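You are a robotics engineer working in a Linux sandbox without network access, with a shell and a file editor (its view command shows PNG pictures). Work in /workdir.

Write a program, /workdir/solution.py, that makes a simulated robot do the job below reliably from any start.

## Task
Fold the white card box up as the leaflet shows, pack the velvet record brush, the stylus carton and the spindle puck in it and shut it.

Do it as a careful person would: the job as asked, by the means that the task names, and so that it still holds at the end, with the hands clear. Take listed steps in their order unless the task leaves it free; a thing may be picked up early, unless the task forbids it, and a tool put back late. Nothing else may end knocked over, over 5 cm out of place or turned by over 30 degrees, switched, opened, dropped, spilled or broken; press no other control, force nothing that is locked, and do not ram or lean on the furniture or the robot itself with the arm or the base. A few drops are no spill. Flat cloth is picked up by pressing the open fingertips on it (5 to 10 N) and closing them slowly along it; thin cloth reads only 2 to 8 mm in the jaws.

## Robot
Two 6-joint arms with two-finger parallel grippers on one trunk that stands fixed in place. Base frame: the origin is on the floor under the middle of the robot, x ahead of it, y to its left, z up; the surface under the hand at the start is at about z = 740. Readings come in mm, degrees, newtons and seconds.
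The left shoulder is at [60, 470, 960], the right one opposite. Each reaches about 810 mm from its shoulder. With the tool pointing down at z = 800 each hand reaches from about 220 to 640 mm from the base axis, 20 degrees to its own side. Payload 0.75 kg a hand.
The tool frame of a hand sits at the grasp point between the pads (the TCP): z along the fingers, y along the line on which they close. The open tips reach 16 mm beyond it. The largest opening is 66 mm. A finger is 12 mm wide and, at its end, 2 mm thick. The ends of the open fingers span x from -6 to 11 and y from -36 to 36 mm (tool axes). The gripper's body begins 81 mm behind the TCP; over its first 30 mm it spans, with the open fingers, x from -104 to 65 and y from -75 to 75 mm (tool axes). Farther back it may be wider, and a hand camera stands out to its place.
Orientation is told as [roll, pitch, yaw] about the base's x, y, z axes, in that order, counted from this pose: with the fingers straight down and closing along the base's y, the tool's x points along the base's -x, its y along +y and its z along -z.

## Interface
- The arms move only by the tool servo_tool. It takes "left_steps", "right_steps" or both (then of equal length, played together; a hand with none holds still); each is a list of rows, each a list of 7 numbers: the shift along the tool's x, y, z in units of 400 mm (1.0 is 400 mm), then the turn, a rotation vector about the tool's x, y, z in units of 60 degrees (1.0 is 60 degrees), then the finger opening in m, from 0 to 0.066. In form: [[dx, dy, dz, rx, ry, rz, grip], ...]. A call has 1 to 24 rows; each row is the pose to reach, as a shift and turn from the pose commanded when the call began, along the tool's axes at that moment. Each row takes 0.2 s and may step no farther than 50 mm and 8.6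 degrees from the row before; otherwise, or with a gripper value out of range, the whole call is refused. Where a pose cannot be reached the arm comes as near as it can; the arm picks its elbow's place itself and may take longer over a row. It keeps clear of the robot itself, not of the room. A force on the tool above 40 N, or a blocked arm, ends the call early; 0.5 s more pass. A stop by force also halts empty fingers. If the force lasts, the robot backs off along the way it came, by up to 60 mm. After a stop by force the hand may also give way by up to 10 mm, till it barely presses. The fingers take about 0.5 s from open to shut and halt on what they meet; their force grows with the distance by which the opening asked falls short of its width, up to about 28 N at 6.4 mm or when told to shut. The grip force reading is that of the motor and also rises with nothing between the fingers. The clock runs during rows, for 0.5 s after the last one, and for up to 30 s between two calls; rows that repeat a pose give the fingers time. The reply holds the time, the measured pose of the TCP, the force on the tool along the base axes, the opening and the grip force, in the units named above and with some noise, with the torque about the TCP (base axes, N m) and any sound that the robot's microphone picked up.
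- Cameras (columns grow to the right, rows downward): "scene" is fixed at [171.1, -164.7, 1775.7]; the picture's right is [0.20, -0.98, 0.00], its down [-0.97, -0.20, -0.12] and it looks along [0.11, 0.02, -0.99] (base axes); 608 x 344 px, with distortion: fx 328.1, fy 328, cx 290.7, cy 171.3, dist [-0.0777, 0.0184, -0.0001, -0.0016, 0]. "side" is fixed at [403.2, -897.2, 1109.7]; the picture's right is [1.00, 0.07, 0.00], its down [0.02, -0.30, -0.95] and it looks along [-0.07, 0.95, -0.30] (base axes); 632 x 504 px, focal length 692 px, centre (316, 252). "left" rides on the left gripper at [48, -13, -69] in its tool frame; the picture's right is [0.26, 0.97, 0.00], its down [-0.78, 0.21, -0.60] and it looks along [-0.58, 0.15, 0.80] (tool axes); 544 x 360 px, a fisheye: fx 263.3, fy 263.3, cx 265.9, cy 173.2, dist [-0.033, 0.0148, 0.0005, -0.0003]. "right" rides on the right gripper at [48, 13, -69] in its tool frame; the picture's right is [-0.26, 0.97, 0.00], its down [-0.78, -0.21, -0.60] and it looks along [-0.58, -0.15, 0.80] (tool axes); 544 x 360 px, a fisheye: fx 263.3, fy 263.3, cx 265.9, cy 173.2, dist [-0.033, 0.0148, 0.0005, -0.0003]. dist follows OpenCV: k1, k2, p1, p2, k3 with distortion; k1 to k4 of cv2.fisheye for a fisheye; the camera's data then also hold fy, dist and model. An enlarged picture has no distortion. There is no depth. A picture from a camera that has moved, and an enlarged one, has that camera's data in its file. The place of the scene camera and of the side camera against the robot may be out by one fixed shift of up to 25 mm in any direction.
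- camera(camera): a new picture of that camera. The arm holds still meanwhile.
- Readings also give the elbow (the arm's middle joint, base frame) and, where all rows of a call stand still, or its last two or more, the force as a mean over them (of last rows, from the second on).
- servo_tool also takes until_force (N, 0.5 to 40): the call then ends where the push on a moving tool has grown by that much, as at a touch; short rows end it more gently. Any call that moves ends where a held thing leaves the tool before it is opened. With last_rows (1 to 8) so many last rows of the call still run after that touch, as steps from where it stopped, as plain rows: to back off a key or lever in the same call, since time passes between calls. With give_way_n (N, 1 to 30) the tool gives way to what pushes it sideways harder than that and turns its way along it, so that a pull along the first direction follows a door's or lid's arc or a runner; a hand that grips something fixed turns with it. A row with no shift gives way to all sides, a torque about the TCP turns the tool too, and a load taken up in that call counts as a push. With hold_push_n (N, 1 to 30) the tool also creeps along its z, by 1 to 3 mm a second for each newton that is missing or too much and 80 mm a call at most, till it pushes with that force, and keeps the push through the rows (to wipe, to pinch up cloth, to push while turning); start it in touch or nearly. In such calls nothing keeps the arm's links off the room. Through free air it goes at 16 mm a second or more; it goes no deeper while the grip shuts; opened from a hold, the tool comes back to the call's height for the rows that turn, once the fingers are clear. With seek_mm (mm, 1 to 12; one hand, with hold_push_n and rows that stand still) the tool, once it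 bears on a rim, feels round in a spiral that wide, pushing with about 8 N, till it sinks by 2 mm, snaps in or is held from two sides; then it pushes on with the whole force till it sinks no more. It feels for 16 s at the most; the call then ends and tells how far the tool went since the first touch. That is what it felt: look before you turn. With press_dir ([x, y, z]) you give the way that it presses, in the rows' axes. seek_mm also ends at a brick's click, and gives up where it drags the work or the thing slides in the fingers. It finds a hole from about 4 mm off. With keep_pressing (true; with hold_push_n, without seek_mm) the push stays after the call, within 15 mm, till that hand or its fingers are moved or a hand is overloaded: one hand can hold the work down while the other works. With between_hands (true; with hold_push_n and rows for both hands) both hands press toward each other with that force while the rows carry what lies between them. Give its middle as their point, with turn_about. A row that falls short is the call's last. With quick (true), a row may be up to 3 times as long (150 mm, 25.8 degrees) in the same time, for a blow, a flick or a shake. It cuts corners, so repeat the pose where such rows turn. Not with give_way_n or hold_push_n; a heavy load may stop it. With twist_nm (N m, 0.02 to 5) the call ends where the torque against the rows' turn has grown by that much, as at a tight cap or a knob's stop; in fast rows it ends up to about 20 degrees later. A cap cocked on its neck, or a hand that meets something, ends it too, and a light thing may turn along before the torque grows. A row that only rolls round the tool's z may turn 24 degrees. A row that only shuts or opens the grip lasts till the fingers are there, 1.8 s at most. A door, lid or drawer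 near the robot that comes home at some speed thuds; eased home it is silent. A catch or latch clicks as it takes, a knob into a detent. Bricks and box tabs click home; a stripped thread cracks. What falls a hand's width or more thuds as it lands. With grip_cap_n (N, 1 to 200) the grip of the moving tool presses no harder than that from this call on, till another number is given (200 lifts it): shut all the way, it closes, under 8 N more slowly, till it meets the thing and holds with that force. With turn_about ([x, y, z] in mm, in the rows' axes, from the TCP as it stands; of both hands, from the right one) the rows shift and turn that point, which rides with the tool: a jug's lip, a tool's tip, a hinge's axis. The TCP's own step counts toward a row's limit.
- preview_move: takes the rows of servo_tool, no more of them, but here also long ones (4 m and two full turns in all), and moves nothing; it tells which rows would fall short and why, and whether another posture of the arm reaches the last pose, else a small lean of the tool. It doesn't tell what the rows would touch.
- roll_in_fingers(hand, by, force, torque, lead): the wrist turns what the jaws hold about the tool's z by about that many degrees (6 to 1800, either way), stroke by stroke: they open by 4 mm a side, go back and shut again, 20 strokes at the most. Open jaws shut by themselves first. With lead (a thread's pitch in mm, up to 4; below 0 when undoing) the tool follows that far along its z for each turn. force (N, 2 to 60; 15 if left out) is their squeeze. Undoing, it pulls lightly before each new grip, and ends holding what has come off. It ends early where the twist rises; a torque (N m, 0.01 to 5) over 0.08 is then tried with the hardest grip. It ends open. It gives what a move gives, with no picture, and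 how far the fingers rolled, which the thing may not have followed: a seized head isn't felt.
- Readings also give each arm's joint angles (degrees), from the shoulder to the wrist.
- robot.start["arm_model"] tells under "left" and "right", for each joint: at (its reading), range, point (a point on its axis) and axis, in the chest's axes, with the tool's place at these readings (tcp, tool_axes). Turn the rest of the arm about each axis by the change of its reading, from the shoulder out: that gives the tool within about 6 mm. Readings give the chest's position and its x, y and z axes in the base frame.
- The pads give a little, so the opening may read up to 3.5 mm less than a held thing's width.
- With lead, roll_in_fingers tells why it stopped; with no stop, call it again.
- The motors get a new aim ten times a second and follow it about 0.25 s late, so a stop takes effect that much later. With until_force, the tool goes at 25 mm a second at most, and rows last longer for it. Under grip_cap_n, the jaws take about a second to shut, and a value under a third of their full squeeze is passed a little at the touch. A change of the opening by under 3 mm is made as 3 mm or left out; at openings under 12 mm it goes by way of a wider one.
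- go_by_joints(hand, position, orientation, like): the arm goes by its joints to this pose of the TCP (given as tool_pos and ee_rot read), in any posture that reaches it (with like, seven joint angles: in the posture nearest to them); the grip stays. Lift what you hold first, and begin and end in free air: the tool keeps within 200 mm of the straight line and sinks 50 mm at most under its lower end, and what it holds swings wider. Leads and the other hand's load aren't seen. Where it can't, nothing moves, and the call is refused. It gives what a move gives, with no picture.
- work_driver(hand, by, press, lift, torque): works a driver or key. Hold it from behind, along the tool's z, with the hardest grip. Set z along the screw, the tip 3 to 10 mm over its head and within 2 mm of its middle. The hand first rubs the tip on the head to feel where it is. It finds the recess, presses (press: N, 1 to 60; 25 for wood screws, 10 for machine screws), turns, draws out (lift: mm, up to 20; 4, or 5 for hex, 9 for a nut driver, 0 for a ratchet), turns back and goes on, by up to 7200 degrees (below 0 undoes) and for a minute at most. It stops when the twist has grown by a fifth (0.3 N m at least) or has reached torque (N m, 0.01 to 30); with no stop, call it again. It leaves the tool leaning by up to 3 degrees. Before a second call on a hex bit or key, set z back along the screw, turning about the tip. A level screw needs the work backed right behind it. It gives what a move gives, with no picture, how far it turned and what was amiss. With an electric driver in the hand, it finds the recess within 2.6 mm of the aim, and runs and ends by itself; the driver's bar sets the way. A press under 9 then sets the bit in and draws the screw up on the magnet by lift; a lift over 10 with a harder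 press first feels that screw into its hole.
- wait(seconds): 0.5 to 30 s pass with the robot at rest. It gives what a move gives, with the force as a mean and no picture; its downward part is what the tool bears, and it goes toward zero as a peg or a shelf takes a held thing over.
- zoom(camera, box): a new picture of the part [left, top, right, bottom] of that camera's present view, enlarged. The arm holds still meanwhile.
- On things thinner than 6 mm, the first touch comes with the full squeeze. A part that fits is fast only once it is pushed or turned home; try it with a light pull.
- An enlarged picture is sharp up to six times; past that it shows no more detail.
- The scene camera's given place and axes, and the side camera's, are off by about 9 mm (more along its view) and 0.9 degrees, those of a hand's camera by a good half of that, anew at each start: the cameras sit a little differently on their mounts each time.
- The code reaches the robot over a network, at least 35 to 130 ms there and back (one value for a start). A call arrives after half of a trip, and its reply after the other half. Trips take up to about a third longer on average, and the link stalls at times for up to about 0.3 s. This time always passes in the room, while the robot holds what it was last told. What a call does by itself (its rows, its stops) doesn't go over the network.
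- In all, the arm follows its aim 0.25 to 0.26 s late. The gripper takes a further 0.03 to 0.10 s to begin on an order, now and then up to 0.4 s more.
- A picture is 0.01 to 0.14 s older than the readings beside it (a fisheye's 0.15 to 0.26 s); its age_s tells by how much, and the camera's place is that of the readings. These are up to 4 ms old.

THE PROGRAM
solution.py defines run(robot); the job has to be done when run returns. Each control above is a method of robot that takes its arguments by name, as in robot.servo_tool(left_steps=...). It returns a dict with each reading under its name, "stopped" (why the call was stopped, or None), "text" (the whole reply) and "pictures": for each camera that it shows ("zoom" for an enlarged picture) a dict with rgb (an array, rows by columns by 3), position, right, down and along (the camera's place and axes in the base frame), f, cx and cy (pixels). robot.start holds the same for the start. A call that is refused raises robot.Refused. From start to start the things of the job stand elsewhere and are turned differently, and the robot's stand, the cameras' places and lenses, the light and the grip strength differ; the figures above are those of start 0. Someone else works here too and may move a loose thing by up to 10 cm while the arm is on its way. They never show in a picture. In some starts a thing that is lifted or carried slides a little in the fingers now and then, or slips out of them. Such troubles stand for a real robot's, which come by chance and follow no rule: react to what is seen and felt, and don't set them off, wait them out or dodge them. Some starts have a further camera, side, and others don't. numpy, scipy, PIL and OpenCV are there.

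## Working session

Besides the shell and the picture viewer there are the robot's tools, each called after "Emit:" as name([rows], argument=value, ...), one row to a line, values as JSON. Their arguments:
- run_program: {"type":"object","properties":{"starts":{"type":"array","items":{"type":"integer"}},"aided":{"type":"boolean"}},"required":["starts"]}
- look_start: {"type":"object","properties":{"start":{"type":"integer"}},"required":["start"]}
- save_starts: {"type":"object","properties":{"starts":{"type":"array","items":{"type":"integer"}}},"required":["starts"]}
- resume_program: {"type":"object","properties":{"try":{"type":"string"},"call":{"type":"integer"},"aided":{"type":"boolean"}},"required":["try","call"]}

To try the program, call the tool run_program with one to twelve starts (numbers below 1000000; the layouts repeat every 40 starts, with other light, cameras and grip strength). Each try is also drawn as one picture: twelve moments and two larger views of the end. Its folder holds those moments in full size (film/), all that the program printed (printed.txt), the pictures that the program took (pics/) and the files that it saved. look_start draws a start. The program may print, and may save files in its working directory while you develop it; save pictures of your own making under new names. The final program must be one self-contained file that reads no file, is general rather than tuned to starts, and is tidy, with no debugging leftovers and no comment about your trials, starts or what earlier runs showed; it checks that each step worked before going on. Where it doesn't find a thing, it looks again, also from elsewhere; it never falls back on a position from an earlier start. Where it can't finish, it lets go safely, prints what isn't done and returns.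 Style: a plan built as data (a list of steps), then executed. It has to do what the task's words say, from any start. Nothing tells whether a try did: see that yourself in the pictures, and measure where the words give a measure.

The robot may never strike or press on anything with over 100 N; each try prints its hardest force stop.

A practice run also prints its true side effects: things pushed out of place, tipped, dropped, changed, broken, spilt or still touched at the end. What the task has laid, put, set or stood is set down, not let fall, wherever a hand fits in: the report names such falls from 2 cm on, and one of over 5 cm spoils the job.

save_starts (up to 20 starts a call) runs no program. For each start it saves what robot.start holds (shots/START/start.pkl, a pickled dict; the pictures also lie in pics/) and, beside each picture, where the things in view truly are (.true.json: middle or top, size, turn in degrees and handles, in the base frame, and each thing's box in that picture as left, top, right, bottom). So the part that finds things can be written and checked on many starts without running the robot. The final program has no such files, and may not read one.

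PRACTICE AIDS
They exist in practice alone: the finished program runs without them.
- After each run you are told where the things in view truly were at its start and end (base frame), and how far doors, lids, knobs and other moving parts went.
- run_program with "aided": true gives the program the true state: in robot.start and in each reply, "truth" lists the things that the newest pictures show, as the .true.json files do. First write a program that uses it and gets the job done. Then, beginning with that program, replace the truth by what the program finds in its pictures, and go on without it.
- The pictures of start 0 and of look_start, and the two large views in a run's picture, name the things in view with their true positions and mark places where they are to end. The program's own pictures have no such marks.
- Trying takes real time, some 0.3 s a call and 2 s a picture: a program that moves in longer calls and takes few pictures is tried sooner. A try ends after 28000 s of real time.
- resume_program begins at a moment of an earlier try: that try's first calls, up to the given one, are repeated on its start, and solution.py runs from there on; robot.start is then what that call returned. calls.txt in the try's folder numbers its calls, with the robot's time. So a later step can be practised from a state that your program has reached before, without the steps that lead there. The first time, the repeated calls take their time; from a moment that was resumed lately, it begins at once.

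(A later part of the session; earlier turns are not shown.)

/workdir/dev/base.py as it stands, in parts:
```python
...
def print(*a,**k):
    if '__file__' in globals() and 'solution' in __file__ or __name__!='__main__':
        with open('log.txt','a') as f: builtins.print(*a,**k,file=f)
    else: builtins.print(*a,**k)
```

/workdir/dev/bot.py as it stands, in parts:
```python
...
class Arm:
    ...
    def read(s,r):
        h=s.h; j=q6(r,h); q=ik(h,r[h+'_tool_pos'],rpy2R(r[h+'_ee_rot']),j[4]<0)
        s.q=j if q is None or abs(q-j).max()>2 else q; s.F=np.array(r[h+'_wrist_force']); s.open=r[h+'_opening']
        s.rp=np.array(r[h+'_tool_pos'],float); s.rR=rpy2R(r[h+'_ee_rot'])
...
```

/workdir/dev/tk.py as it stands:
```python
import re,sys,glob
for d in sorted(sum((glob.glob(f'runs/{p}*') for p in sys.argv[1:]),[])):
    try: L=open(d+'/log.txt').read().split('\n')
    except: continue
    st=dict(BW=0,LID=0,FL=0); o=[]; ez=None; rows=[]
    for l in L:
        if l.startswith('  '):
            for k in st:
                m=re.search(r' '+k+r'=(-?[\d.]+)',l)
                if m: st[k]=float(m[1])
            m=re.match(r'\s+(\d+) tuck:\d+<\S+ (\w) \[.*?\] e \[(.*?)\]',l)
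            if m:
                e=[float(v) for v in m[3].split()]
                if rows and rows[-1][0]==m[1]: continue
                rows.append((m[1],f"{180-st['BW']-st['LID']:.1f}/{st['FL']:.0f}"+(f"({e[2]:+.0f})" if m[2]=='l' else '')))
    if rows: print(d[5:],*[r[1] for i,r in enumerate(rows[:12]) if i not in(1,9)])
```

Emit:
run_program(starts=[160,162,164,166,168,169,172,173,176,178], aided=true)

```text
start 160: the program ran to its end; ended at 1518 s after 666 calls; force stops 0; side effects: none; picture: runs/097_start160/film.png
truly, at the start (base frame, mm): white card box middle [299.0, -28.0, 741.0], turned 4.0 degrees; velvet record brush middle [555.0, -328.0, 750.0], turned -96.0 degrees; white card box inside top [299.0, -26.0, 743.0], turned 4.0 degrees; stylus carton middle [414.0, -326.0, 749.0], turned -95.0 degrees; spindle puck middle [236.0, -306.0, 748.0], turned -141.0 degrees; white card box right side middle [412.0, -21.0, 741.0], turned to -0.0 degrees (shut 90.0, open 0.0); white card box back wall middle [292.0, 80.0, 741.0], turned to -0.0 degrees (shut 90.0, open 0.0); white card box right back ear middle [405.0, 86.0, 741.0], turned to 0.0 degrees (shut 90.0, open 0.0); white card box front wall middle [306.0, -136.0, 741.0], turned to -0.0 degrees (shut 90.0, open 0.0); white card box right front ear middle [419.0, -128.0, 741.0], turned to -0.0 degrees (shut 90.0, open 0.0); white card box wall top middle [308.0, -166.0, 741.0], turned to -0.0 degrees (shut 90.0, open 0.0); white card box left side middle [186.0, -35.0, 741.0], turned to -0.0 degrees (shut 90.0, open 0.0); white card box inner wall middle [310.0, -195.0, 741.0], turned to -0.0 degrees (shut 90.0, open 0.0); white card box left back ear middle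 [180.0, 72.0, 741.0], turned to 0.0 degrees (shut 90.0, open 0.0); white card box lid middle [286.0, 183.0, 741.0], turned to 0.0 degrees (shut 90.0, open 0.0); white card box right lid wing middle [388.0, 193.0, 741.0], turned to 0.0 degrees (shut 90.0, open 0.0)
truly, at the end (base frame, mm): white card box middle [402.0, -14.0, 741.0], turned 0.0 degrees; velvet record brush middle [403.0, 5.0, 753.0], turned 0.0 degrees; white card box inside top [402.0, -12.0, 743.0], turned 0.0 degrees; stylus carton middle [372.0, -53.0, 752.0], turned -90.0 degrees; spindle puck middle [431.0, -47.0, 752.0], turned 129.0 degrees; white card box wall top middle [402.0, -93.0, 795.0], turned to 90.1 degrees (shut 90.0, open 0.0); white card box left front ear middle [346.0, -93.0, 768.0], turned to 89.6 degrees (shut 90.0, open 0.0); white card box front wall middle [402.0, -96.0, 768.0], turned to 89.5 degrees (shut 90.0, open 0.0); white card box inner wall middle [402.0, -89.0, 768.0], turned to 89.1 degrees (shut 90.0, open 0.0); white card box lid flap middle [402.0, -84.0, 772.0], turned to 87.3 degrees (shut 90.0, open 0.0); white card box right front ear middle [460.0, -92.0, 768.0], turned to 89.6 degrees (shut 90.0, open 0.0); white card box left back ear middle [345.0, 64.0, 768.0], turned to 89.5 degrees (shut 90.0, open 0.0); white card box back wall middle [402.0, 69.0, 768.0], turned to 87.6 degrees (shut 90.0, open 0.0)
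truly, parts that move: white card box right side turns from 90 (shut) to 0 (open) degrees: -0 at the start, -0 to 159.1 on the way, 90.3 at the end; white card box back wall turns from 90 (shut) to 0 (open) degrees: -0 at the start, -1.5 to 90.5 on the way, 87.6 at the end; white card box right back ear turns from 90 (shut) to 0 (open) degrees: 0 at the start, -67.5 to 168.2 on the way, 89.5 at the end; white card box front wall turns from 90 (shut) to 0 (open) degrees: -0 at the start, -0.1 to 90.5 on the way, 89.5 at the end; white card box right front ear turns from 90 (shut) to 0 (open) degrees: -0 at the start, -67.5 to 160.3 on the way, 89.6 at the end; white card box wall top turns from 90 (shut) to 0 (open) degrees: -0 at the start, -0.1 to 97.9 on the way, 90.1 at the end; white card box left side turns from 90 (shut) to 0 (open) degrees: -0 at the start, -0 to 158.5 on the way, 90.6 at the end; white card box inner wall turns from 90 (shut) to 0 (open) degrees: -0 at the start, -0 to 110.2 on the way, 89.1 at the end

start 162: the program ran to its end; ended at 1539 s after 658 calls; force stops 0; side effects: none; picture: runs/097_start162/film.png
truly, at the start (base frame, mm): white card box middle [474.0, 157.0, 741.0], turned -9.0 degrees; velvet record brush middle [285.0, -23.0, 750.0], turned -102.0 degrees; white card box inside top [475.0, 159.0, 743.0], turned -9.0 degrees; stylus carton middle [426.0, -140.0, 749.0], turned 38.0 degrees; spindle puck middle [349.0, -321.0, 748.0], turned -148.0 degrees; white card box inner wall middle [447.0, -8.0, 741.0], turned to -0.0 degrees (shut 90.0, open 0.0); white card box left front ear middle [345.0, 70.0, 741.0], turned to -0.0 degrees (shut 90.0, open 0.0); white card box left side middle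 [363.0, 176.0, 741.0], turned to -0.0 degrees (shut 90.0, open 0.0); white card box wall top middle [452.0, 21.0, 741.0], turned to -0.0 degrees (shut 90.0, open 0.0); white card box front wall middle [456.0, 50.0, 741.0], turned to -0.0 degrees (shut 90.0, open 0.0); white card box left back ear middle [381.0, 282.0, 741.0], turned to 0.0 degrees (shut 90.0, open 0.0); white card box right front ear middle [568.0, 32.0, 741.0], turned to -0.0 degrees (shut 90.0, open 0.0); white card box back wall middle [492.0, 264.0, 741.0], turned to -0.0 degrees (shut 90.0, open 0.0); white card box right side middle [586.0, 138.0, 741.0], turned to -0.0 degrees (shut 90.0, open 0.0); white card box left lid wing middle [409.0, 386.0, 741.0], turned to 0.0 degrees (shut 90.0, open 0.0); white card box right back ear middle [604.0, 245.0, 741.0], turned to 0.0 degrees (shut 90.0, open 0.0)
truly, at the end (base frame, mm): white card box middle [403.0, -16.0, 741.0], turned -3.0 degrees; velvet record brush middle [397.0, 3.0, 753.0], turned -2.0 degrees; white card box inside top [403.0, -14.0, 743.0], turned -3.0 degrees; stylus carton middle [375.0, -54.0, 752.0], turned 87.0 degrees; spindle puck middle [429.0, -53.0, 751.0], turned 120.0 degrees; white card box wall top middle [399.0, -94.0, 794.0], turned to 94.7 degrees (shut 90.0, open 0.0); white card box left front ear middle [342.0, -91.0, 768.0], turned to 89.6 degrees (shut 90.0, open 0.0); white card box front wall middle [399.0, -97.0, 768.0], turned to 89.5 degrees (shut 90.0, open 0.0); white card box inner wall middle [400.0, -90.0, 768.0], turned to 84.5 degrees (shut 90.0, open 0.0); white card box lid flap middle [400.0, -86.0, 772.0], turned to 87.2 degrees (shut 90.0, open 0.0); patching spool middle [346.0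, -790.0, 767.0], turned -90.0 degrees; white card box right front ear middle [457.0, -97.0, 768.0], turned to 89.6 degrees (shut 90.0, open 0.0); white card box left back ear middle [350.0, 65.0, 768.0], turned to 89.5 degrees (shut 90.0, open 0.0); white card box back wall middle [407.0, 67.0, 768.0], turned to 87.6 degrees (shut 90.0, open 0.0); notions tin middle [476.0, -770.0, 757.0], turned -90.0 degrees
truly, parts that move: white card box inner wall turns from 90 (shut) to 0 (open) degrees: -0 at the start, -0 to 110 on the way, 84.5 at the end; white card box left front ear turns from 90 (shut) to 0 (open) degrees: -0 at the start, -59.8 to 160.9 on the way, 89.6 at the end; white card box left side turns from 90 (shut) to 0 (open) degrees: -0 at the start, -0 to 154.2 on the way, 90 at the end; white card box wall top turns from 90 (shut) to 0 (open) degrees: -0 at the start, -0.1 to 98.1 on the way, 94.7 at the end; white card box front wall turns from 90 (shut) to 0 (open) degrees: -0 at the start, -0.1 to 90.5 on the way, 89.5 at the end; white card box left back ear turns from 90 (shut) to 0 (open) degrees: 0 at the start, -59.8 to 167.1 on the way, 89.5 at the end; white card box right front ear turns from 90 (shut) to 0 (open) degrees: -0 at the start, -69.8 to 161.1 on the way, 89.6 at the end; white card box back wall turns from 90 (shut) to 0 (open) degrees: -0 at the start, -1.6 to 90.5 on the way, 87.6 at the end

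start 164: the program ran to its end; ended at 1488 s after 643 calls; force stops 0; side effects: none; picture: runs/097_start164/film.png
truly, at the start (base frame, mm): white card box middle [373.0, 35.0, 741.0], turned -31.0 degrees; velvet record brush middle [300.0, -325.0, 750.0], turned -33.0 degrees; white card box inside top [373.0, 36.0, 743.0], turned -31.0 degrees; stylus carton middle [567.0, -198.0, 749.0], turned -81.0 degrees; spindle puck middle [348.0, -243.0, 748.0], turned -25.0 degrees; white card box left side middle [275.0, 93.0, 741.0], turned to -0.0 degrees (shut 90.0, open 0.0); white card box left front ear middle [220.0, 0.0, 741.0], turned to -0.0 degrees (shut 90.0, open 0.0); white card box front wall middle [317.0, -58.0, 741.0], turned to -0.0 degrees (shut 90.0, open 0.0); white card box wall top middle [302.0, -84.0, 741.0], turned to -0.0 degrees (shut 90.0, open 0.0); white card box left back ear middle [331.0, 185.0, 741.0], turned to 0.0 degrees (shut 90.0, open 0.0); white card box inner wall middle [287.0, -109.0, 741.0], turned to -0.0 degrees (shut 90.0, open 0.0); white card box back wall middle [428.0, 128.0, 741.0], turned to -0.0 degrees (shut 90.0, open 0.0); white card box right side middle [470.0, -23.0, 741.0], turned to -0.0 degrees (shut 90.0, open 0.0); white card box right front ear middle [414.0, -116.0, 741.0], turned to -0.0 degrees (shut 90.0, open 0.0); white card box right back ear middle [525.0, 69.0, 741.0], turned to 0.0 degrees (shut 90.0, open 0.0); white card box left lid wing middle [395.0, 271.0, 741.0], turned to 0.0 degrees (shut 90.0, open 0.0)
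truly, at the end (base frame, mm): white card box middle [406.0, 2.0, 741.0], turned 2.0 degrees; velvet record brush middle [403.0, 19.0, 753.0], turned 1.0 degrees; white card box inside top [406.0, 4.0, 743.0], turned 2.0 degrees; stylus carton middle [374.0, -31.0, 752.0], turned -89.0 degrees; spindle puck middle [434.0, -36.0, 751.0], turned -113.0 degrees; white card box wall top middle [409.0, -76.0, 795.0], turned to 90.2 degrees (shut 90.0, open 0.0); white card box left front ear middle [352.0, -78.0, 768.0], turned to 89.6 degrees (shut 90.0, open 0.0); white card box left back ear middle [347.0, 78.0, 768.0], turned to 90.0 degrees (shut 90.0, open 0.0); white card box back wall middle [404.0, 85.0, 768.0], turned to 87.7 degrees (shut 90.0, open 0.0); white card box front wall middle [409.0, -80.0, 768.0], turned to 89.5 degrees (shut 90.0, open 0.0); white card box inner wall middle [409.0, -73.0, 768.0], turned to 89.0 degrees (shut 90.0, open 0.0); white card box lid flap middle [409.0, -68.0, 771.0], turned to 86.9 degrees (shut 90.0, open 0.0); white card box right back ear middle [461.0, 82.0, 768.0], turned to 90.0 degrees (shut 90.0, open 0.0); white card box right front ear middle [466.0, -74.0, 768.0], turned to 89.6 degrees (shut 90.0, open 0.0)
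truly, parts that move: white card box left side turns from 90 (shut) to 0 (open) degrees: -0 at the start, -0 to 153.3 on the way, 90.3 at the end; white card box left front ear turns from 90 (shut) to 0 (open) degrees: -0 at the start, -53.8 to 160.1 on the way, 89.6 at the end; white card box front wall turns from 90 (shut) to 0 (open) degrees: -0 at the start, -0.1 to 90.5 on the way, 89.5 at the end; white card box wall top turns from 90 (shut) to 0 (open) degrees: -0 at the start, -0.1 to 98.2 on the way, 90.2 at the end; white card box left back ear turns from 90 (shut) to 0 (open) degrees: 0 at the start, -53.7 to 167.1 on the way, 90 at the end; white card box inner wall turns from 90 (shut) to 0 (open) degrees: -0 at the start, -0 to 112.5 on the way, 89 at the end; white card box back wall turns from 90 (shut) to 0 (open) degrees: -0 at the start, -0.2 to 90.5 on the way, 87.7 at the end; white card box right side turns from 90 (shut) to 0 (open) degrees: -0 at the start, -0 to 153.1 on the way, 90.3 at the end

start 166: the program ran to its end; ended at 1590 s after 705 calls; force stops 0; side effects: none; picture: runs/097_start166/film.png
truly, at the start (base frame, mm): white card box middle [373.0, 138.0, 741.0], turned 21.0 degrees; velvet record brush middle [451.0, -194.0, 750.0], turned 78.0 degrees; white card box inside top [372.0, 140.0, 743.0], turned 21.0 degrees; stylus carton middle [275.0, -112.0, 749.0], turned 50.0 degrees; spindle puck middle [217.0, 30.0, 748.0], turned 154.0 degrees; white card box left front ear middle [307.0, -3.0, 741.0], turned to -0.0 degrees (shut 90.0, open 0.0); white card box inner wall middle [434.0, -18.0, 741.0], turned to -0.0 degrees (shut 90.0, open 0.0); white card box back wall middle [334.0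, 239.0, 741.0], turned to -0.0 degrees (shut 90.0, open 0.0); white card box wall top middle [423.0, 9.0, 741.0], turned to -0.0 degrees (shut 90.0, open 0.0); white card box left side middle [268.0, 97.0, 741.0], turned to -0.0 degrees (shut 90.0, open 0.0); white card box front wall middle [412.0, 37.0, 741.0], turned to -0.0 degrees (shut 90.0, open 0.0); white card box left back ear middle [229.0, 197.0, 741.0], turned to 0.0 degrees (shut 90.0, open 0.0); white card box right side middle [479.0, 179.0, 741.0], turned to -0.0 degrees (shut 90.0, open 0.0); white card box right back ear middle [440.0, 279.0, 741.0], turned to 0.0 degrees (shut 90.0, open 0.0); white card box lid middle [297.0, 335.0, 741.0], turned to 0.0 degrees (shut 90.0, open 0.0); white card box left lid wing middle [200.0, 301.0, 741.0], turned to 0.0 degrees (shut 90.0, open 0.0)
truly, at the end (base frame, mm): white card box middle [422.0, -22.0, 741.0], turned -1.0 degrees; velvet record brush middle [409.0, -7.0, 753.0], turned 0.0 degrees; white card box inside top [422.0, -20.0, 743.0], turned -1.0 degrees; stylus carton middle [390.0, -60.0, 752.0], turned -90.0 degrees; spindle puck middle [451.0, -61.0, 751.0], turned 63.0 degrees; patching spool middle [296.0, -690.0, 767.0], turned -90.0 degrees; notions tin middle [426.0, -670.0, 757.0], turned -90.0 degrees; box leaflet middle [660.0, 256.0, 873.0], turned -77.0 degrees; white card box wall top middle [421.0, -100.0, 795.0], turned to 90.5 degrees (shut 90.0, open 0.0); white card box left front ear middle [364.0, -100.0, 768.0], turned to 89.6 degrees (shut 90.0, open 0.0); white card box front wall middle [421.0, -103.0, 768.0], turned to 89.5 degrees (shut 90.0, open 0.0); white card box inner wall middle [421.0, -96.0, 768.0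], turned to 88.7 degrees (shut 90.0, open 0.0); white card box lid flap middle [421.0, -92.0, 770.0], turned to 86.7 degrees (shut 90.0, open 0.0); white card box left back ear middle [365.0, 57.0, 768.0], turned to 89.5 degrees (shut 90.0, open 0.0); white card box right front ear middle [478.0, -101.0, 768.0], turned to 89.6 degrees (shut 90.0, open 0.0); white card box back wall middle [423.0, 61.0, 768.0], turned to 87.7 degrees (shut 90.0, open 0.0)
truly, parts that move: white card box left front ear turns from 90 (shut) to 0 (open) degrees: -0 at the start, -59.7 to 160.3 on the way, 89.6 at the end; white card box inner wall turns from 90 (shut) to 0 (open) degrees: -0 at the start, -0 to 110 on the way, 88.7 at the end; white card box back wall turns from 90 (shut) to 0 (open) degrees: -0 at the start, -0.2 to 90.6 on the way, 87.7 at the end; white card box wall top turns from 90 (shut) to 0 (open) degrees: -0 at the start, -0.1 to 97.9 on the way, 90.5 at the end; white card box left side turns from 90 (shut) to 0 (open) degrees: -0 at the start, -0 to 155.1 on the way, 90 at the end; white card box front wall turns from 90 (shut) to 0 (open) degrees: -0 at the start, -0.1 to 90.5 on the way, 89.5 at the end; white card box left back ear turns from 90 (shut) to 0 (open) degrees: 0 at the start, -59.7 to 167.8 on the way, 89.5 at the end; white card box right side turns from 90 (shut) to 0 (open) degrees: -0 at the start, -0 to 154.3 on the way, 90.1 at the end

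start 168: the program ran to its end; ended at 1618 s after 711 calls; force stops 0; side effects: none; picture: runs/097_start168/film.png
truly, at the start (base frame, mm): white card box middle [343.0, 69.0, 741.0], turned 3.0 degrees; velvet record brush middle [423.0, -366.0, 750.0], turned -64.0 degrees; white card box inside top [342.0, 71.0, 743.0], turned 3.0 degrees; stylus carton middle [437.0, -241.0, 749.0], turned 93.0 degrees; spindle puck middle [465.0, -150.0, 748.0], turned 19.0 degrees; white card box front wall middle [349.0, -39.0, 741.0], turned to -0.0 degrees (shut 90.0, open 0.0); white card box wall top middle [351.0, -69.0, 741.0], turned to -0.0 degrees (shut 90.0, open 0.0); white card box right side middle [456.0, 76.0, 741.0], turned to -0.0 degrees (shut 90.0, open 0.0); white card box left side middle [230.0, 62.0, 741.0], turned to -0.0 degrees (shut 90.0, open 0.0); white card box right front ear middle [462.0, -32.0, 741.0], turned to -0.0 degrees (shut 90.0, open 0.0); white card box inner wall middle [352.0, -98.0, 741.0], turned to -0.0 degrees (shut 90.0, open 0.0); white card box left front ear middle [236.0, -45.0, 741.0], turned to -0.0 degrees (shut 90.0, open 0.0); white card box back wall middle [336.0, 177.0, 741.0], turned to -0.0 degrees (shut 90.0, open 0.0); white card box right back ear middle [449.0, 183.0, 741.0], turned to 0.0 degrees (shut 90.0, open 0.0); white card box left back ear middle [223.0, 170.0, 741.0], turned to 0.0 degrees (shut 90.0, open 0.0); box leaflet middle [631.0, 179.0, 873.0], turned -87.0 degrees
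truly, at the end (base frame, mm): white card box middle [402.0, -10.0, 741.0], turned -5.0 degrees; velvet record brush middle [388.0, 8.0, 753.0], turned -4.0 degrees; white card box inside top [402.0, -8.0, 743.0], turned -5.0 degrees; stylus carton middle [365.0, -42.0, 752.0], turned 85.0 degrees; spindle puck middle [424.0, -48.0, 751.0], turned -76.0 degrees; white card box wall top middle [395.0, -88.0, 795.0], turned to 90.5 degrees (shut 90.0, open 0.0); white card box front wall middle [395.0, -91.0, 768.0], turned to 89.5 degrees (shut 90.0, open 0.0); white card box left front ear middle [338.0, -83.0, 768.0], turned to 89.6 degrees (shut 90.0, open 0.0); box leaflet middle [631.0, 179.0, 873.0], turned -87.0 degrees; white card box lid flap middle [396.0, -80.0, 776.0], turned to 88.3 degrees (shut 90.0, open 0.0); white card box inner wall middle [395.0, -84.0, 768.0], turned to 88.7 degrees (shut 90.0, open 0.0); white card box left back ear middle [351.0, 73.0, 768.0], turned to 89.5 degrees (shut 90.0, open 0.0); patching spool middle [346.0, -790.0, 767.0], turned -90.0 degrees; white card box right front ear middle [452.0, -93.0, 768.0], turned to 89.6 degrees (shut 90.0, open 0.0); white card box back wall middle [408.0, 73.0, 768.0], turned to 87.5 degrees (shut 90.0, open 0.0)
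truly, parts that move: white card box front wall turns from 90 (shut) to 0 (open) degrees: -0 at the start, -0.1 to 90.5 on the way, 89.5 at the end; white card box wall top turns from 90 (shut) to 0 (open) degrees: -0 at the start, -0 to 97.7 on the way, 90.5 at the end; white card box right side turns from 90 (shut) to 0 (open) degrees: -0 at the start, -0 to 154.1 on the way, 90 at the end; white card box left side turns from 90 (shut) to 0 (open) degrees: -0 at the start, -0 to 160 on the way, 90.1 at the end; white card box right front ear turns from 90 (shut) to 0 (open) degrees: -0 at the start, -56.5 to 158.9 on the way, 89.6 at the end; white card box inner wall turns from 90 (shut) to 0 (open) degrees: -0 at the start, -0 to 110.1 on the way, 88.7 at the end; white card box left front ear turns from 90 (shut) to 0 (open) degrees: -0 at the start, -75.5 to 159.1 on the way, 89.6 at the end; white card box back wall turns from 90 (shut) to 0 (open) degrees: -0 at the start, -0.7 to 90.5 on the way, 87.5 at the end

start 169: the program ran to its end; ended at 1681 s after 721 calls; force stops 0; side effects: none; picture: runs/097_start169/film.png
truly, at the start (base frame, mm): white card box middle [270.0, 11.0, 741.0], turned -1.0 degrees; velvet record brush middle [241.0, -269.0, 750.0], turned 113.0 degrees; white card box inside top [270.0, 13.0, 743.0], turned -1.0 degrees; stylus carton middle [418.0, -182.0, 749.0], turned -77.0 degrees; spindle puck middle [356.0, -360.0, 748.0], turned -156.0 degrees; white card box front wall middle [268.0, -97.0, 741.0], turned to -0.0 degrees (shut 90.0, open 0.0); white card box right side middle [383.0, 10.0, 741.0], turned to -0.0 degrees (shut 90.0, open 0.0); white card box wall top middle [268.0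, -127.0, 741.0], turned to -0.0 degrees (shut 90.0, open 0.0); white card box right front ear middle [381.0, -98.0, 741.0], turned to -0.0 degrees (shut 90.0, open 0.0); white card box back wall middle [271.0, 120.0, 741.0], turned to -0.0 degrees (shut 90.0, open 0.0); white card box left side middle [156.0, 13.0, 741.0], turned to -0.0 degrees (shut 90.0, open 0.0); white card box inner wall middle [267.0, -156.0, 741.0], turned to -0.0 degrees (shut 90.0, open 0.0); white card box left front ear middle [155.0, -95.0, 741.0], turned to -0.0 degrees (shut 90.0, open 0.0); white card box right back ear middle [384.0, 117.0, 741.0], turned to 0.0 degrees (shut 90.0, open 0.0); white card box left back ear middle [158.0, 120.0, 741.0], turned to 0.0 degrees (shut 90.0, open 0.0); white card box lid middle [272.0, 223.0, 741.0], turned to 0.0 degrees (shut 90.0, open 0.0)
truly, at the end (base frame, mm): white card box middle [416.0, -4.0, 741.0], turned 0.0 degrees; velvet record brush middle [401.0, 11.0, 753.0], turned 179.0 degrees; white card box inside top [416.0, -3.0, 743.0], turned 0.0 degrees; stylus carton middle [382.0, -36.0, 752.0], turned -91.0 degrees; spindle puck middle [442.0, -42.0, 751.0], turned 115.0 degrees; white card box wall top middle [416.0, -83.0, 795.0], turned to 89.4 degrees (shut 90.0, open 0.0); white card box left front ear middle [359.0, -83.0, 768.0], turned to 89.6 degrees (shut 90.0, open 0.0); white card box front wall middle [416.0, -86.0, 768.0], turned to 89.5 degrees (shut 90.0, open 0.0); white card box left back ear middle [358.0, 74.0, 768.0], turned to 89.5 degrees (shut 90.0, open 0.0); white card box back wall middle [415.0, 79.0, 768.0], turned to 87.5 degrees (shut 90.0, open 0.0); white card box lid flap middle [416.0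, -74.0, 777.0], turned to 88.8 degrees (shut 90.0, open 0.0); white card box inner wall middle [416.0, -79.0, 768.0], turned to 89.8 degrees (shut 90.0, open 0.0); white card box right front ear middle [474.0, -82.0, 768.0], turned to 89.6 degrees (shut 90.0, open 0.0); white card box right back ear middle [472.0, 75.0, 768.0], turned to 89.5 degrees (shut 90.0, open 0.0)
truly, parts that move: white card box front wall turns from 90 (shut) to 0 (open) degrees: -0 at the start, -0.1 to 90.5 on the way, 89.5 at the end; white card box right side turns from 90 (shut) to 0 (open) degrees: -0 at the start, -0 to 157.9 on the way, 90.1 at the end; white card box wall top turns from 90 (shut) to 0 (open) degrees: -0 at the start, -0.2 to 97.9 on the way, 89.4 at the end; white card box right front ear turns from 90 (shut) to 0 (open) degrees: -0 at the start, -69.9 to 160.5 on the way, 89.6 at the end; white card box back wall turns from 90 (shut) to 0 (open) degrees: -0 at the start, -0.1 to 90.6 on the way, 87.5 at the end; white card box left side turns from 90 (shut) to 0 (open) degrees: -0 at the start, -0 to 152.8 on the way, 90 at the end; white card box inner wall turns from 90 (shut) to 0 (open) degrees: -0 at the start, -0 to 110.6 on the way, 89.8 at the end; white card box left front ear turns from 90 (shut) to 0 (open) degrees: -0 at the start, -51.8 to 160.5 on the way, 89.6 at the end

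start 172: the program ran to its end; ended at 1611 s after 679 calls; force stops 0; side effects: none; picture: runs/097_start172/film.png
truly, at the start (base frame, mm): white card box middle [309.0, 153.0, 741.0], turned -18.0 degrees; velvet record brush middle [485.0, 9.0, 750.0], turned 16.0 degrees; white card box inside top [310.0, 154.0, 743.0], turned -18.0 degrees; stylus carton middle [310.0, -146.0, 749.0], turned -72.0 degrees; spindle puck middle [459.0, -60.0, 748.0], turned 5.0 degrees; white card box right back ear middle [450.0, 221.0, 741.0], turned to 0.0 degrees (shut 90.0, open 0.0); white card box back wall middle [342.0, 256.0, 741.0], turned to -0.0 degrees (shut 90.0, open 0.0); white card box right side middle [417.0, 118.0, 741.0], turned to -0.0 degrees (shut 90.0, open 0.0); white card box right lid wing middle [472.0, 326.0, 741.0], turned to 0.0 degrees (shut 90.0, open 0.0); white card box lid middle [374.0, 354.0, 741.0], turned to 0.0 degrees (shut 90.0, open 0.0); white card box right front ear middle [384.0, 16.0, 741.0], turned to -0.0 degrees (shut 90.0, open 0.0); white card box inner wall middle [258.0, -7.0, 741.0], turned to -0.0 degrees (shut 90.0, open 0.0); white card box wall top middle [267.0, 21.0, 741.0], turned to -0.0 degrees (shut 90.0, open 0.0); white card box left back ear middle [234.0, 290.0, 741.0], turned to 0.0 degrees (shut 90.0, open 0.0); white card box front wall middle [276.0, 50.0, 741.0], turned to -0.0 degrees (shut 90.0, open 0.0); box leaflet middle [660.0, 194.0, 873.0], turned -87.0 degrees
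truly, at the end (base frame, mm): white card box middle [403.0, 1.0, 741.0], turned 0.0 degrees; velvet record brush middle [396.0, 18.0, 753.0], turned -1.0 degrees; white card box inside top [403.0, 3.0, 743.0], turned 0.0 degrees; stylus carton middle [370.0, -30.0, 752.0], turned -91.0 degrees; spindle puck middle [429.0, -37.0, 751.0], turned -85.0 degrees; patching spool middle [346.0, -690.0, 767.0], turned -90.0 degrees; notions tin middle [476.0, -670.0, 757.0], turned -90.0 degrees; white card box wall top middle [402.0, -77.0, 794.0], turned to 90.8 degrees (shut 90.0, open 0.0); white card box left back ear middle [346.0, 80.0, 768.0], turned to 89.5 degrees (shut 90.0, open 0.0); white card box back wall middle [403.0, 84.0, 768.0], turned to 87.7 degrees (shut 90.0, open 0.0); white card box left front ear middle [345.0, -77.0, 768.0], turned to 89.6 degrees (shut 90.0, open 0.0); white card box front wall middle [402.0, -81.0, 768.0], turned to 89.5 degrees (shut 90.0, open 0.0); box leaflet middle [660.0, 194.0, 873.0], turned -87.0 degrees; white card box inner wall middle [402.0, -73.0, 768.0], turned to 88.4 degrees (shut 90.0, open 0.0); white card box lid flap middle [402.0, -69.0, 770.0], turned to 86.7 degrees (shut 90.0, open 0.0); white card box right back ear middle [460.0, 79.0, 768.0], turned to 89.5 degrees (shut 90.0, open 0.0)
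truly, parts that move: white card box right back ear turns from 90 (shut) to 0 (open) degrees: 0 at the start, -66.1 to 168.4 on the way, 89.5 at the end; white card box back wall turns from 90 (shut) to 0 (open) degrees: -0 at the start, -0.1 to 90.5 on the way, 87.7 at the end; white card box right side turns from 90 (shut) to 0 (open) degrees: -0 at the start, -0 to 156.4 on the way, 90.4 at the end; white card box right lid wing turns from 90 (shut) to 0 (open) degrees: 0 at the start, 0 to 158.5 on the way, 94.1 at the end; white card box lid turns from 90 (shut) to 0 (open) degrees: 0 at the start, -0.1 to 93.1 on the way, 93.1 at the end; white card box right front ear turns from 90 (shut) to 0 (open) degrees: -0 at the start, -66.1 to 159.1 on the way, 89.6 at the end; white card box inner wall turns from 90 (shut) to 0 (open) degrees: -0 at the start, -0 to 109.3 on the way, 88.4 at the end; white card box wall top turns from 90 (shut) to 0 (open) degrees: -0 at the start, -0.1 to 98.3 on the way, 90.8 at the end

start 173: the program ran to its end; ended at 1588 s after 674 calls; force stops 0; side effects: none; picture: runs/097_start173/film.png
truly, at the start (base frame, mm): white card box middle [264.0, 130.0, 741.0], turned -29.0 degrees; velvet record brush middle [351.0, -274.0, 750.0], turned 14.0 degrees; white card box inside top [265.0, 131.0, 743.0], turned -29.0 degrees; stylus carton middle [291.0, -150.0, 749.0], turned 78.0 degrees; spindle puck middle [468.0, -55.0, 748.0], turned -162.0 degrees; white card box right side middle [363.0, 74.0, 741.0], turned to -0.0 degrees (shut 90.0, open 0.0); white card box right front ear middle [310.0, -19.0, 741.0], turned to -0.0 degrees (shut 90.0, open 0.0); white card box right back ear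 middle [415.0, 168.0, 741.0], turned to 0.0 degrees (shut 90.0, open 0.0); white card box front wall middle [211.0, 35.0, 741.0], turned to -0.0 degrees (shut 90.0, open 0.0); white card box back wall middle [317.0, 224.0, 741.0], turned to -0.0 degrees (shut 90.0, open 0.0); white card box wall top middle [197.0, 9.0, 741.0], turned to -0.0 degrees (shut 90.0, open 0.0); white card box inner wall middle [183.0, -17.0, 741.0], turned to -0.0 degrees (shut 90.0, open 0.0); white card box left side middle [166.0, 185.0, 741.0], turned to -0.0 degrees (shut 90.0, open 0.0); white card box right lid wing middle [459.0, 267.0, 741.0], turned to 0.0 degrees (shut 90.0, open 0.0); box leaflet middle [657.0, 118.0, 873.0], turned -89.0 degrees; white card box lid middle [367.0, 314.0, 741.0], turned to 0.0 degrees (shut 90.0, open 0.0)
truly, at the end (base frame, mm): white card box middle [405.0, 4.0, 741.0], turned -1.0 degrees; velvet record brush middle [387.0, 20.0, 753.0], turned -1.0 degrees; white card box inside top [405.0, 6.0, 743.0], turned -1.0 degrees; stylus carton middle [372.0, -32.0, 752.0], turned -91.0 degrees; spindle puck middle [433.0, -31.0, 751.0], turned -74.0 degrees; patching spool middle [296.0, -740.0, 767.0], turned -90.0 degrees; notions tin middle [426.0, -720.0, 757.0], turned -90.0 degrees; white card box wall top middle [404.0, -74.0, 795.0], turned to 89.8 degrees (shut 90.0, open 0.0); white card box left back ear middle [349.0, 83.0, 768.0], turned to 89.5 degrees (shut 90.0, open 0.0); white card box back wall middle [406.0, 87.0, 768.0], turned to 87.5 degrees (shut 90.0, open 0.0); white card box front wall middle [404.0, -77.0, 768.0], turned to 89.5 degrees (shut 90.0, open 0.0); white card box lid flap middle [404.0, -66.0, 776.0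], turned to 88.4 degrees (shut 90.0, open 0.0); white card box inner wall middle [404.0, -70.0, 768.0], turned to 89.5 degrees (shut 90.0, open 0.0); white card box right back ear middle [463.0, 82.0, 768.0], turned to 89.5 degrees (shut 90.0, open 0.0); white card box right front ear middle [461.0, -75.0, 768.0], turned to 89.6 degrees (shut 90.0, open 0.0)
truly, parts that move: white card box right side turns from 90 (shut) to 0 (open) degrees: -0 at the start, -0 to 157.4 on the way, 90.1 at the end; white card box right front ear turns from 90 (shut) to 0 (open) degrees: -0 at the start, -67.7 to 158.5 on the way, 89.6 at the end; white card box right back ear turns from 90 (shut) to 0 (open) degrees: 0 at the start, -67.6 to 167.8 on the way, 89.5 at the end; white card box front wall turns from 90 (shut) to 0 (open) degrees: -0 at the start, -0.1 to 90.5 on the way, 89.5 at the end; white card box back wall turns from 90 (shut) to 0 (open) degrees: -0 at the start, -0.1 to 90.5 on the way, 87.5 at the end; white card box wall top turns from 90 (shut) to 0 (open) degrees: -0 at the start, -0.1 to 97.7 on the way, 89.8 at the end; white card box inner wall turns from 90 (shut) to 0 (open) degrees: -0 at the start, -0 to 110.4 on the way, 89.5 at the end; white card box left side turns from 90 (shut) to 0 (open) degrees: -0 at the start, -0 to 152 on the way, 90 at the end

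start 176: the program ran to its end; ended at 1570 s after 693 calls; force stops 0; side effects: none; picture: runs/097_start176/film.png
truly, at the start (base frame, mm): white card box middle [343.0, 199.0, 741.0], turned 35.0 degrees; velvet record brush middle [474.0, -53.0, 750.0], turned -70.0 degrees; white card box inside top [342.0, 200.0, 743.0], turned 35.0 degrees; stylus carton middle [531.0, -200.0, 749.0], turned 46.0 degrees; spindle puck middle [236.0, -46.0, 748.0], turned 121.0 degrees; white card box left front ear middle [311.0, 46.0, 741.0], turned to -0.0 degrees (shut 90.0, open 0.0); white card box back wall middle [281.0, 288.0, 741.0], turned to -0.0 degrees (shut 90.0, open 0.0); white card box right side middle [436.0, 263.0, 741.0], turned to -0.0 degrees (shut 90.0, open 0.0); white card box right back ear middle [374.0, 351.0, 741.0], turned to 0.0 degrees (shut 90.0, open 0.0); white card box inner wall middle [438.0, 61.0, 741.0], turned to -0.0 degrees (shut 90.0, open 0.0); white card box left side middle [250.0, 134.0, 741.0], turned to -0.0 degrees (shut 90.0, open 0.0); white card box wall top middle [421.0, 85.0, 741.0], turned to -0.0 degrees (shut 90.0, open 0.0); white card box front wall middle [404.0, 110.0, 741.0], turned to -0.0 degrees (shut 90.0, open 0.0); white card box left back ear middle [189.0, 223.0, 741.0], turned to 0.0 degrees (shut 90.0, open 0.0); white card box right front ear middle [497.0, 174.0, 741.0], turned to -0.0 degrees (shut 90.0, open 0.0); white card box lid middle [223.0, 372.0, 741.0], turned to -0.0 degrees (shut 90.0, open 0.0)
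truly, at the end (base frame, mm): white card box middle [409.0, 4.0, 741.0], turned 1.0 degrees; velvet record brush middle [397.0, 19.0, 753.0], turned 1.0 degrees; white card box inside top [409.0, 6.0, 743.0], turned 1.0 degrees; stylus carton middle [383.0, -33.0, 752.0], turned 91.0 degrees; spindle puck middle [437.0, -35.0, 751.0], turned 31.0 degrees; patching spool middle [346.0, -690.0, 767.0], turned -90.0 degrees; notions tin middle [476.0, -670.0, 757.0], turned -90.0 degrees; white card box wall top middle [410.0, -75.0, 795.0], turned to 90.1 degrees (shut 90.0, open 0.0); white card box left back ear middle [351.0, 82.0, 768.0], turned to 89.5 degrees (shut 90.0, open 0.0); white card box left front ear middle [353.0, -75.0, 768.0], turned to 89.6 degrees (shut 90.0, open 0.0); white card box back wall middle [408.0, 87.0, 768.0], turned to 87.6 degrees (shut 90.0, open 0.0); white card box front wall middle [410.0, -78.0, 768.0], turned to 89.5 degrees (shut 90.0, open 0.0); white card box inner wall middle [410.0, -71.0, 768.0], turned to 89.1 degrees (shut 90.0, open 0.0); white card box lid flap middle [410.0, -66.0, 773.0], turned to 87.4 degrees (shut 90.0, open 0.0); white card box right back ear middle [465.0, 83.0, 768.0], turned to 89.5 degrees (shut 90.0, open 0.0); white card box right front ear middle [467.0, -74.0, 768.0], turned to 89.6 degrees (shut 90.0, open 0.0)
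truly, parts that move: white card box left front ear turns from 90 (shut) to 0 (open) degrees: -0 at the start, -69.5 to 160.6 on the way, 89.6 at the end; white card box back wall turns from 90 (shut) to 0 (open) degrees: -0 at the start, -0.9 to 90.5 on the way, 87.6 at the end; white card box right side turns from 90 (shut) to 0 (open) degrees: -0 at the start, -0 to 158 on the way, 90.2 at the end; white card box right back ear turns from 90 (shut) to 0 (open) degrees: 0 at the start, -69 to 167 on the way, 89.5 at the end; white card box inner wall turns from 90 (shut) to 0 (open) degrees: -0 at the start, -0 to 110.7 on the way, 89.1 at the end; white card box left side turns from 90 (shut) to 0 (open) degrees: -0 at the start, -0 to 158 on the way, 90.1 at the end; white card box wall top turns from 90 (shut) to 0 (open) degrees: -0 at the start, -0.1 to 97.4 on the way, 90.1 at the end; white card box front wall turns from 90 (shut) to 0 (open) degrees: -0 at the start, -0.1 to 90.5 on the way, 89.5 at the end

start 178: the program ran to its end; ended at 1546 s after 675 calls; force stops 0; side effects: none; picture: runs/097_start178/film.png
truly, at the start (base frame, mm): white card box middle [325.0, 135.0, 741.0], turned 30.0 degrees; velvet record brush middle [458.0, -178.0, 750.0], turned -114.0 degrees; white card box inside top [324.0, 136.0, 743.0], turned 30.0 degrees; stylus carton middle [475.0, -79.0, 749.0], turned -38.0 degrees; spindle puck middle [260.0, -153.0, 748.0], turned -174.0 degrees; white card box right side middle [423.0, 191.0, 741.0], turned to -0.0 degrees (shut 90.0, open 0.0); white card box right back ear middle [369.0, 284.0, 741.0], turned to 0.0 degrees (shut 90.0, open 0.0); box leaflet middle [651.0, 180.0,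 873.0], turned -90.0 degrees; white card box right front ear middle [476.0, 98.0, 741.0], turned to -0.0 degrees (shut 90.0, open 0.0); white card box back wall middle [271.0, 229.0, 741.0], turned to -0.0 degrees (shut 90.0, open 0.0); white card box inner wall middle [408.0, -11.0, 741.0], turned to -0.0 degrees (shut 90.0, open 0.0); white card box left front ear middle [280.0, -15.0, 741.0], turned to -0.0 degrees (shut 90.0, open 0.0); white card box right lid wing middle [307.0, 372.0, 741.0], turned to 0.0 degrees (shut 90.0, open 0.0); white card box wall top middle [393.0, 15.0, 741.0], turned to -0.0 degrees (shut 90.0, open 0.0); white card box front wall middle [378.0, 41.0, 741.0], turned to -0.0 degrees (shut 90.0, open 0.0); white card box lid middle [220.0, 318.0, 741.0], turned to -0.0 degrees (shut 90.0, open 0.0)
truly, at the end (base frame, mm): white card box middle [408.0, -11.0, 741.0], turned -1.0 degrees; velvet record brush middle [395.0, 7.0, 753.0], turned -1.0 degrees; white card box inside top [408.0, -9.0, 743.0], turned -1.0 degrees; stylus carton middle [374.0, -45.0, 752.0], turned -91.0 degrees; spindle puck middle [436.0, -48.0, 751.0], turned 96.0 degrees; white card box wall top middle [406.0, -90.0, 794.0], turned to 92.3 degrees (shut 90.0, open 0.0); white card box left front ear middle [349.0, -88.0, 768.0], turned to 89.6 degrees (shut 90.0, open 0.0); white card box front wall middle [406.0, -93.0, 768.0], turned to 89.5 degrees (shut 90.0, open 0.0); white card box inner wall middle [406.0, -86.0, 768.0], turned to 86.9 degrees (shut 90.0, open 0.0); white card box lid flap middle [406.0, -81.0, 774.0], turned to 87.8 degrees (shut 90.0, open 0.0); patching spool middle [296.0, -790.0, 767.0], turned -90.0 degrees; box leaflet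 middle [651.0, 180.0, 873.0], turned -90.0 degrees; white card box back wall middle [409.0, 72.0, 768.0], turned to 87.6 degrees (shut 90.0, open 0.0); notions tin middle [426.0, -770.0, 757.0], turned -90.0 degrees; white card box right front ear middle [463.0, -91.0, 768.0], turned to 89.6 degrees (shut 90.0, open 0.0)
truly, parts that move: white card box right side turns from 90 (shut) to 0 (open) degrees: -0 at the start, -0 to 156.5 on the way, 90 at the end; white card box right back ear turns from 90 (shut) to 0 (open) degrees: 0 at the start, -65.7 to 167.9 on the way, 89.5 at the end; white card box right front ear turns from 90 (shut) to 0 (open) degrees: -0 at the start, -65.7 to 158.2 on the way, 89.6 at the end; white card box back wall turns from 90 (shut) to 0 (open) degrees: -0 at the start, -0.9 to 90.6 on the way, 87.6 at the end; white card box inner wall turns from 90 (shut) to 0 (open) degrees: -0 at the start, -0 to 109.1 on the way, 86.9 at the end; white card box left front ear turns from 90 (shut) to 0 (open) degrees: -0 at the start, -65.7 to 158.2 on the way, 89.6 at the end; white card box right lid wing turns from 90 (shut) to 0 (open) degrees: 0 at the start, 0 to 158.6 on the way, 94.1 at the end; white card box wall top turns from 90 (shut) to 0 (open) degrees: -0 at the start, -0.1 to 97.9 on the way, 92.3 at the end
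```

```bash
cd /workdir && cat > dev/fin.py <<'E'
import glob,re,ast,sys
keys='RS LS RFE LFE RBE LBE FW WT IW BW LID RW LW FL'.split()
print('     ',' '.join(f'{k:>5}' for k in keys))
for d in sorted(glob.glob(f'runs/{sys.argv[1]}_start*')):
    t=open(d+'/log.txt').read()
    m=re.search(r"ALL DONE.*?(\{.*\})",t)
    if not m: print(d,'-'); continue
    T=ast.literal_eval(m[1])
    print(d[-3:],' ',' '.join(f'{T.get(k,0):5.1f}' for k in keys), T['box'], [T[k][2] for k in('brush','carton','puck')])
E
python3 dev/fin.py 097; for d in runs/097_*; do echo "== $d"; grep -E "While|broke|FAIL|!! stopped" $d/log.txt | sed -E 's/row [0-9]+/row/' | cut -c1-150 | sort | uniq -c; done; echo; grep -hoE "^ +[0-9]+ [a-z_]+:[0-9]+<[a-z_]+.* box=\([-0-9]+,[-0-9]+,7(4[6-9]|[5-9][0-9]),[-0-9,]+\)" runs/097_*/log.txt | sed -E 's/ \[.*box/ box/' | head -30; ls runs/097_start160 | head -40 | tr '\n' ' '
```

```text
         RS    LS   RFE   LFE   RBE   LBE    FW    WT    IW    BW   LID    RW    LW    FL
160    90.3  90.6  89.6  89.6  89.5  89.5  89.5  90.1  89.1  87.6  92.4  90.2  90.0  87.3 (402, -14, 741, 0, 0) [753, 752, 752]
162    90.1  90.0  89.6  89.6  89.5  89.5  89.5  94.7  84.5  87.6  92.5  93.5  93.7  87.2 (403, -16, 741, -3, 0) [753, 752, 751]
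164    90.3  90.3  89.6  89.6  90.0  90.0  89.5  90.2  89.0  87.7  92.9  94.7  94.2  86.9 (406, 2, 741, 2, 0) [753, 752, 751]
166    90.1  90.0  89.6  89.6  89.5  89.5  89.5  90.5  88.7  87.7  93.1  93.8  93.2  86.7 (422, -22, 741, -1, 0) [753, 752, 751]
168    90.0  90.1  89.6  89.6  89.5  89.5  89.5  90.5  88.7  87.5  91.3  94.1  93.8  88.3 (402, -10, 741, -5, 0) [753, 752, 751]
169    90.1  90.0  89.6  89.6  89.5  89.5  89.5  89.4  89.8  87.5  90.7  94.1  93.8  88.8 (416, -4, 741, 0, 0) [753, 752, 751]
172    90.4  90.4  89.6  89.6  89.5  89.5  89.5  90.8  88.4  87.7  93.1  94.1  94.1  86.7 (403, 1, 741, 0, 0) [753, 752, 751]
173    90.1  90.0  89.6  89.6  89.5  89.5  89.5  89.8  89.5  87.5  91.1  93.2  93.4  88.4 (405, 4, 741, -1, 0) [753, 752, 751]
176    90.2  90.1  89.6  89.6  89.5  89.5  89.5  90.1  89.1  87.6  92.3  91.0  93.0  87.4 (409, 4, 741, 1, 0) [753, 752, 751]
178    90.0  90.0  89.6  89.6  89.5  89.5  89.5  92.3  86.9  87.6  91.9  94.1  93.6  87.8 (408, -11, 741, -1, 0) [753, 752, 751]
== runs/097_start160
== runs/097_start162
      2 !! stopped stopped in row (left hand): the held thing left the tool; the commanded pose is now the measured one
      1 !! stopped stopped in row (right hand): the held thing left the tool; the commanded pose is now the measured one
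== runs/097_start164
== runs/097_start166
== runs/097_start168
      2 !! stopped stopped in row (left hand): the held thing left the tool; the commanded pose is now the measured one
== runs/097_start169
      2 !! stopped stopped in row (left hand): the held thing left the tool; the commanded pose is now the measured one
      1 * 677 look:1190<do:2299 l+r FAIL 122/394 at [408.6   5.5   0.6] d[-7.4  7.5 -0.4] RBE=93(-3~2.9) LBE=94(-4~3.5) WT=87(+3~0.2) IW=92(-3~0.2) BW=90(-27~
      1 While trying to shut the lid: the box is not seen where it should be
== runs/097_start172
      2 !! stopped stopped in row (left hand): the held thing left the tool; the commanded pose is now the measured one
== runs/097_start173
      2 !! stopped stopped in row (left hand): the held thing left the tool; the commanded pose is now the measured one
== runs/097_start176
      4 !! stopped stopped in row (left hand): the held thing left the tool; the commanded pose is now the measured one
      1 !! stopped stopped in row (right hand): the held thing left the tool; the commanded pose is now the measured one
== runs/097_start178
      1 !! stopped stopped in row (left hand): the held thing left the tool; the commanded pose is now the measured one

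calls.txt cp_0.pkl cp_1.pkl cp_10.pkl cp_11.pkl cp_12.pkl cp_13.pkl cp_14.pkl cp_15.pkl cp_16.pkl cp_17.pkl cp_18.pkl cp_19.pkl cp_2.pkl cp_3.pkl cp_4.pkl cp_5.pkl cp_6.pkl cp_7.pkl cp_8.pkl cp_9.pkl film film.png log.txt pics printed.txt rec.pkl solution.py 
```

```bash
cd /workdir && python3 dev/tk.py 097 | cut -c1-220
```

```text
097_start160 24.9/54(-1) 23.3/61(-2) 21.5/74(-2) 21.6/92(-3) 18.3/101(-4) 13.2/98(-4) 8.5/96(-3) 8.5/92(-3) 5.1/91(-2) 3.4/90(-2)
097_start162 25.4/56(-0) 23.8/66(-1) 23.8/81(-1) 22.7/100(-2) 21.5/112(-2) 15.8/112(-2) 11.6/113(-2) 9.3/93(-2) 3.1/90(-4) 3.1/90(-3)
097_start164 23.9/57(-2) 23.9/65(-2) 23.9/85(-2) 23.9/102(-2) 21.9/112(-3) 16.4/111(-2) 11.8/110(-2) 10.2/96(-2) 4.4/91(-3) 0.0/87(-5)
097_start166 24.4/57(-1) 24.4/62(-2) 21.0/71(-2) 20.1/87(-2) 16.0/87(-4) 15.4/98(-0) 10.5/98(-1) 6.4/92(-3) 1.4/88(-4) -0.5/87(-4)
097_start168 21.9/56(-3) 22.0/60(-3) 22.0/81(-3) 22.0/97(-3) 19.8/107(-4) 14.8/109(-3) 10.9/102(-3) 10.9/92(-2) 4.4/90(-3) 1.5/88(-4)
097_start169 23.9/56(-2) 22.3/56(-3) 20.9/70(-4) 19.9/87(-4) 16.7/85(-6) 17.1/90(-1) 17.2/96(+3) 17.2/96(+3) 17.2/96(+6) 17.2/96(+8)
097_start172 23.9/57(-2) 23.9/62(-2) 23.9/80(-2) 21.0/92(-3) 18.4/106(-4) 13.1/102(-4) 7.9/95(-3) 7.9/92(-3) 3.5/90(-4) -0.1/87(-5)
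097_start173 25.0/54(-2) 23.8/63(-2) 23.8/78(-2) 23.8/95(-2) 20.3/104(-3) 15.7/103(-2) 10.1/100(-3) 8.9/92(-2) 4.2/90(-3) 1.5/88(-4)
097_start176 25.2/54(-2) 24.3/64(-1) 23.9/80(-2) 23.9/97(-2) 20.8/103(-3) 15.7/103(-2) 10.9/100(-2) 10.9/92(-2) 5.1/90(-3) 3.0/89(-3)
097_start178 23.5/55(-2) 23.5/63(-2) 23.5/80(-2) 21.7/95(-2) 19.1/105(-4) 13.9/102(-3) 8.5/95(-4) 8.5/92(-3) 3.1/89(-4) 1.2/88(-4)
```

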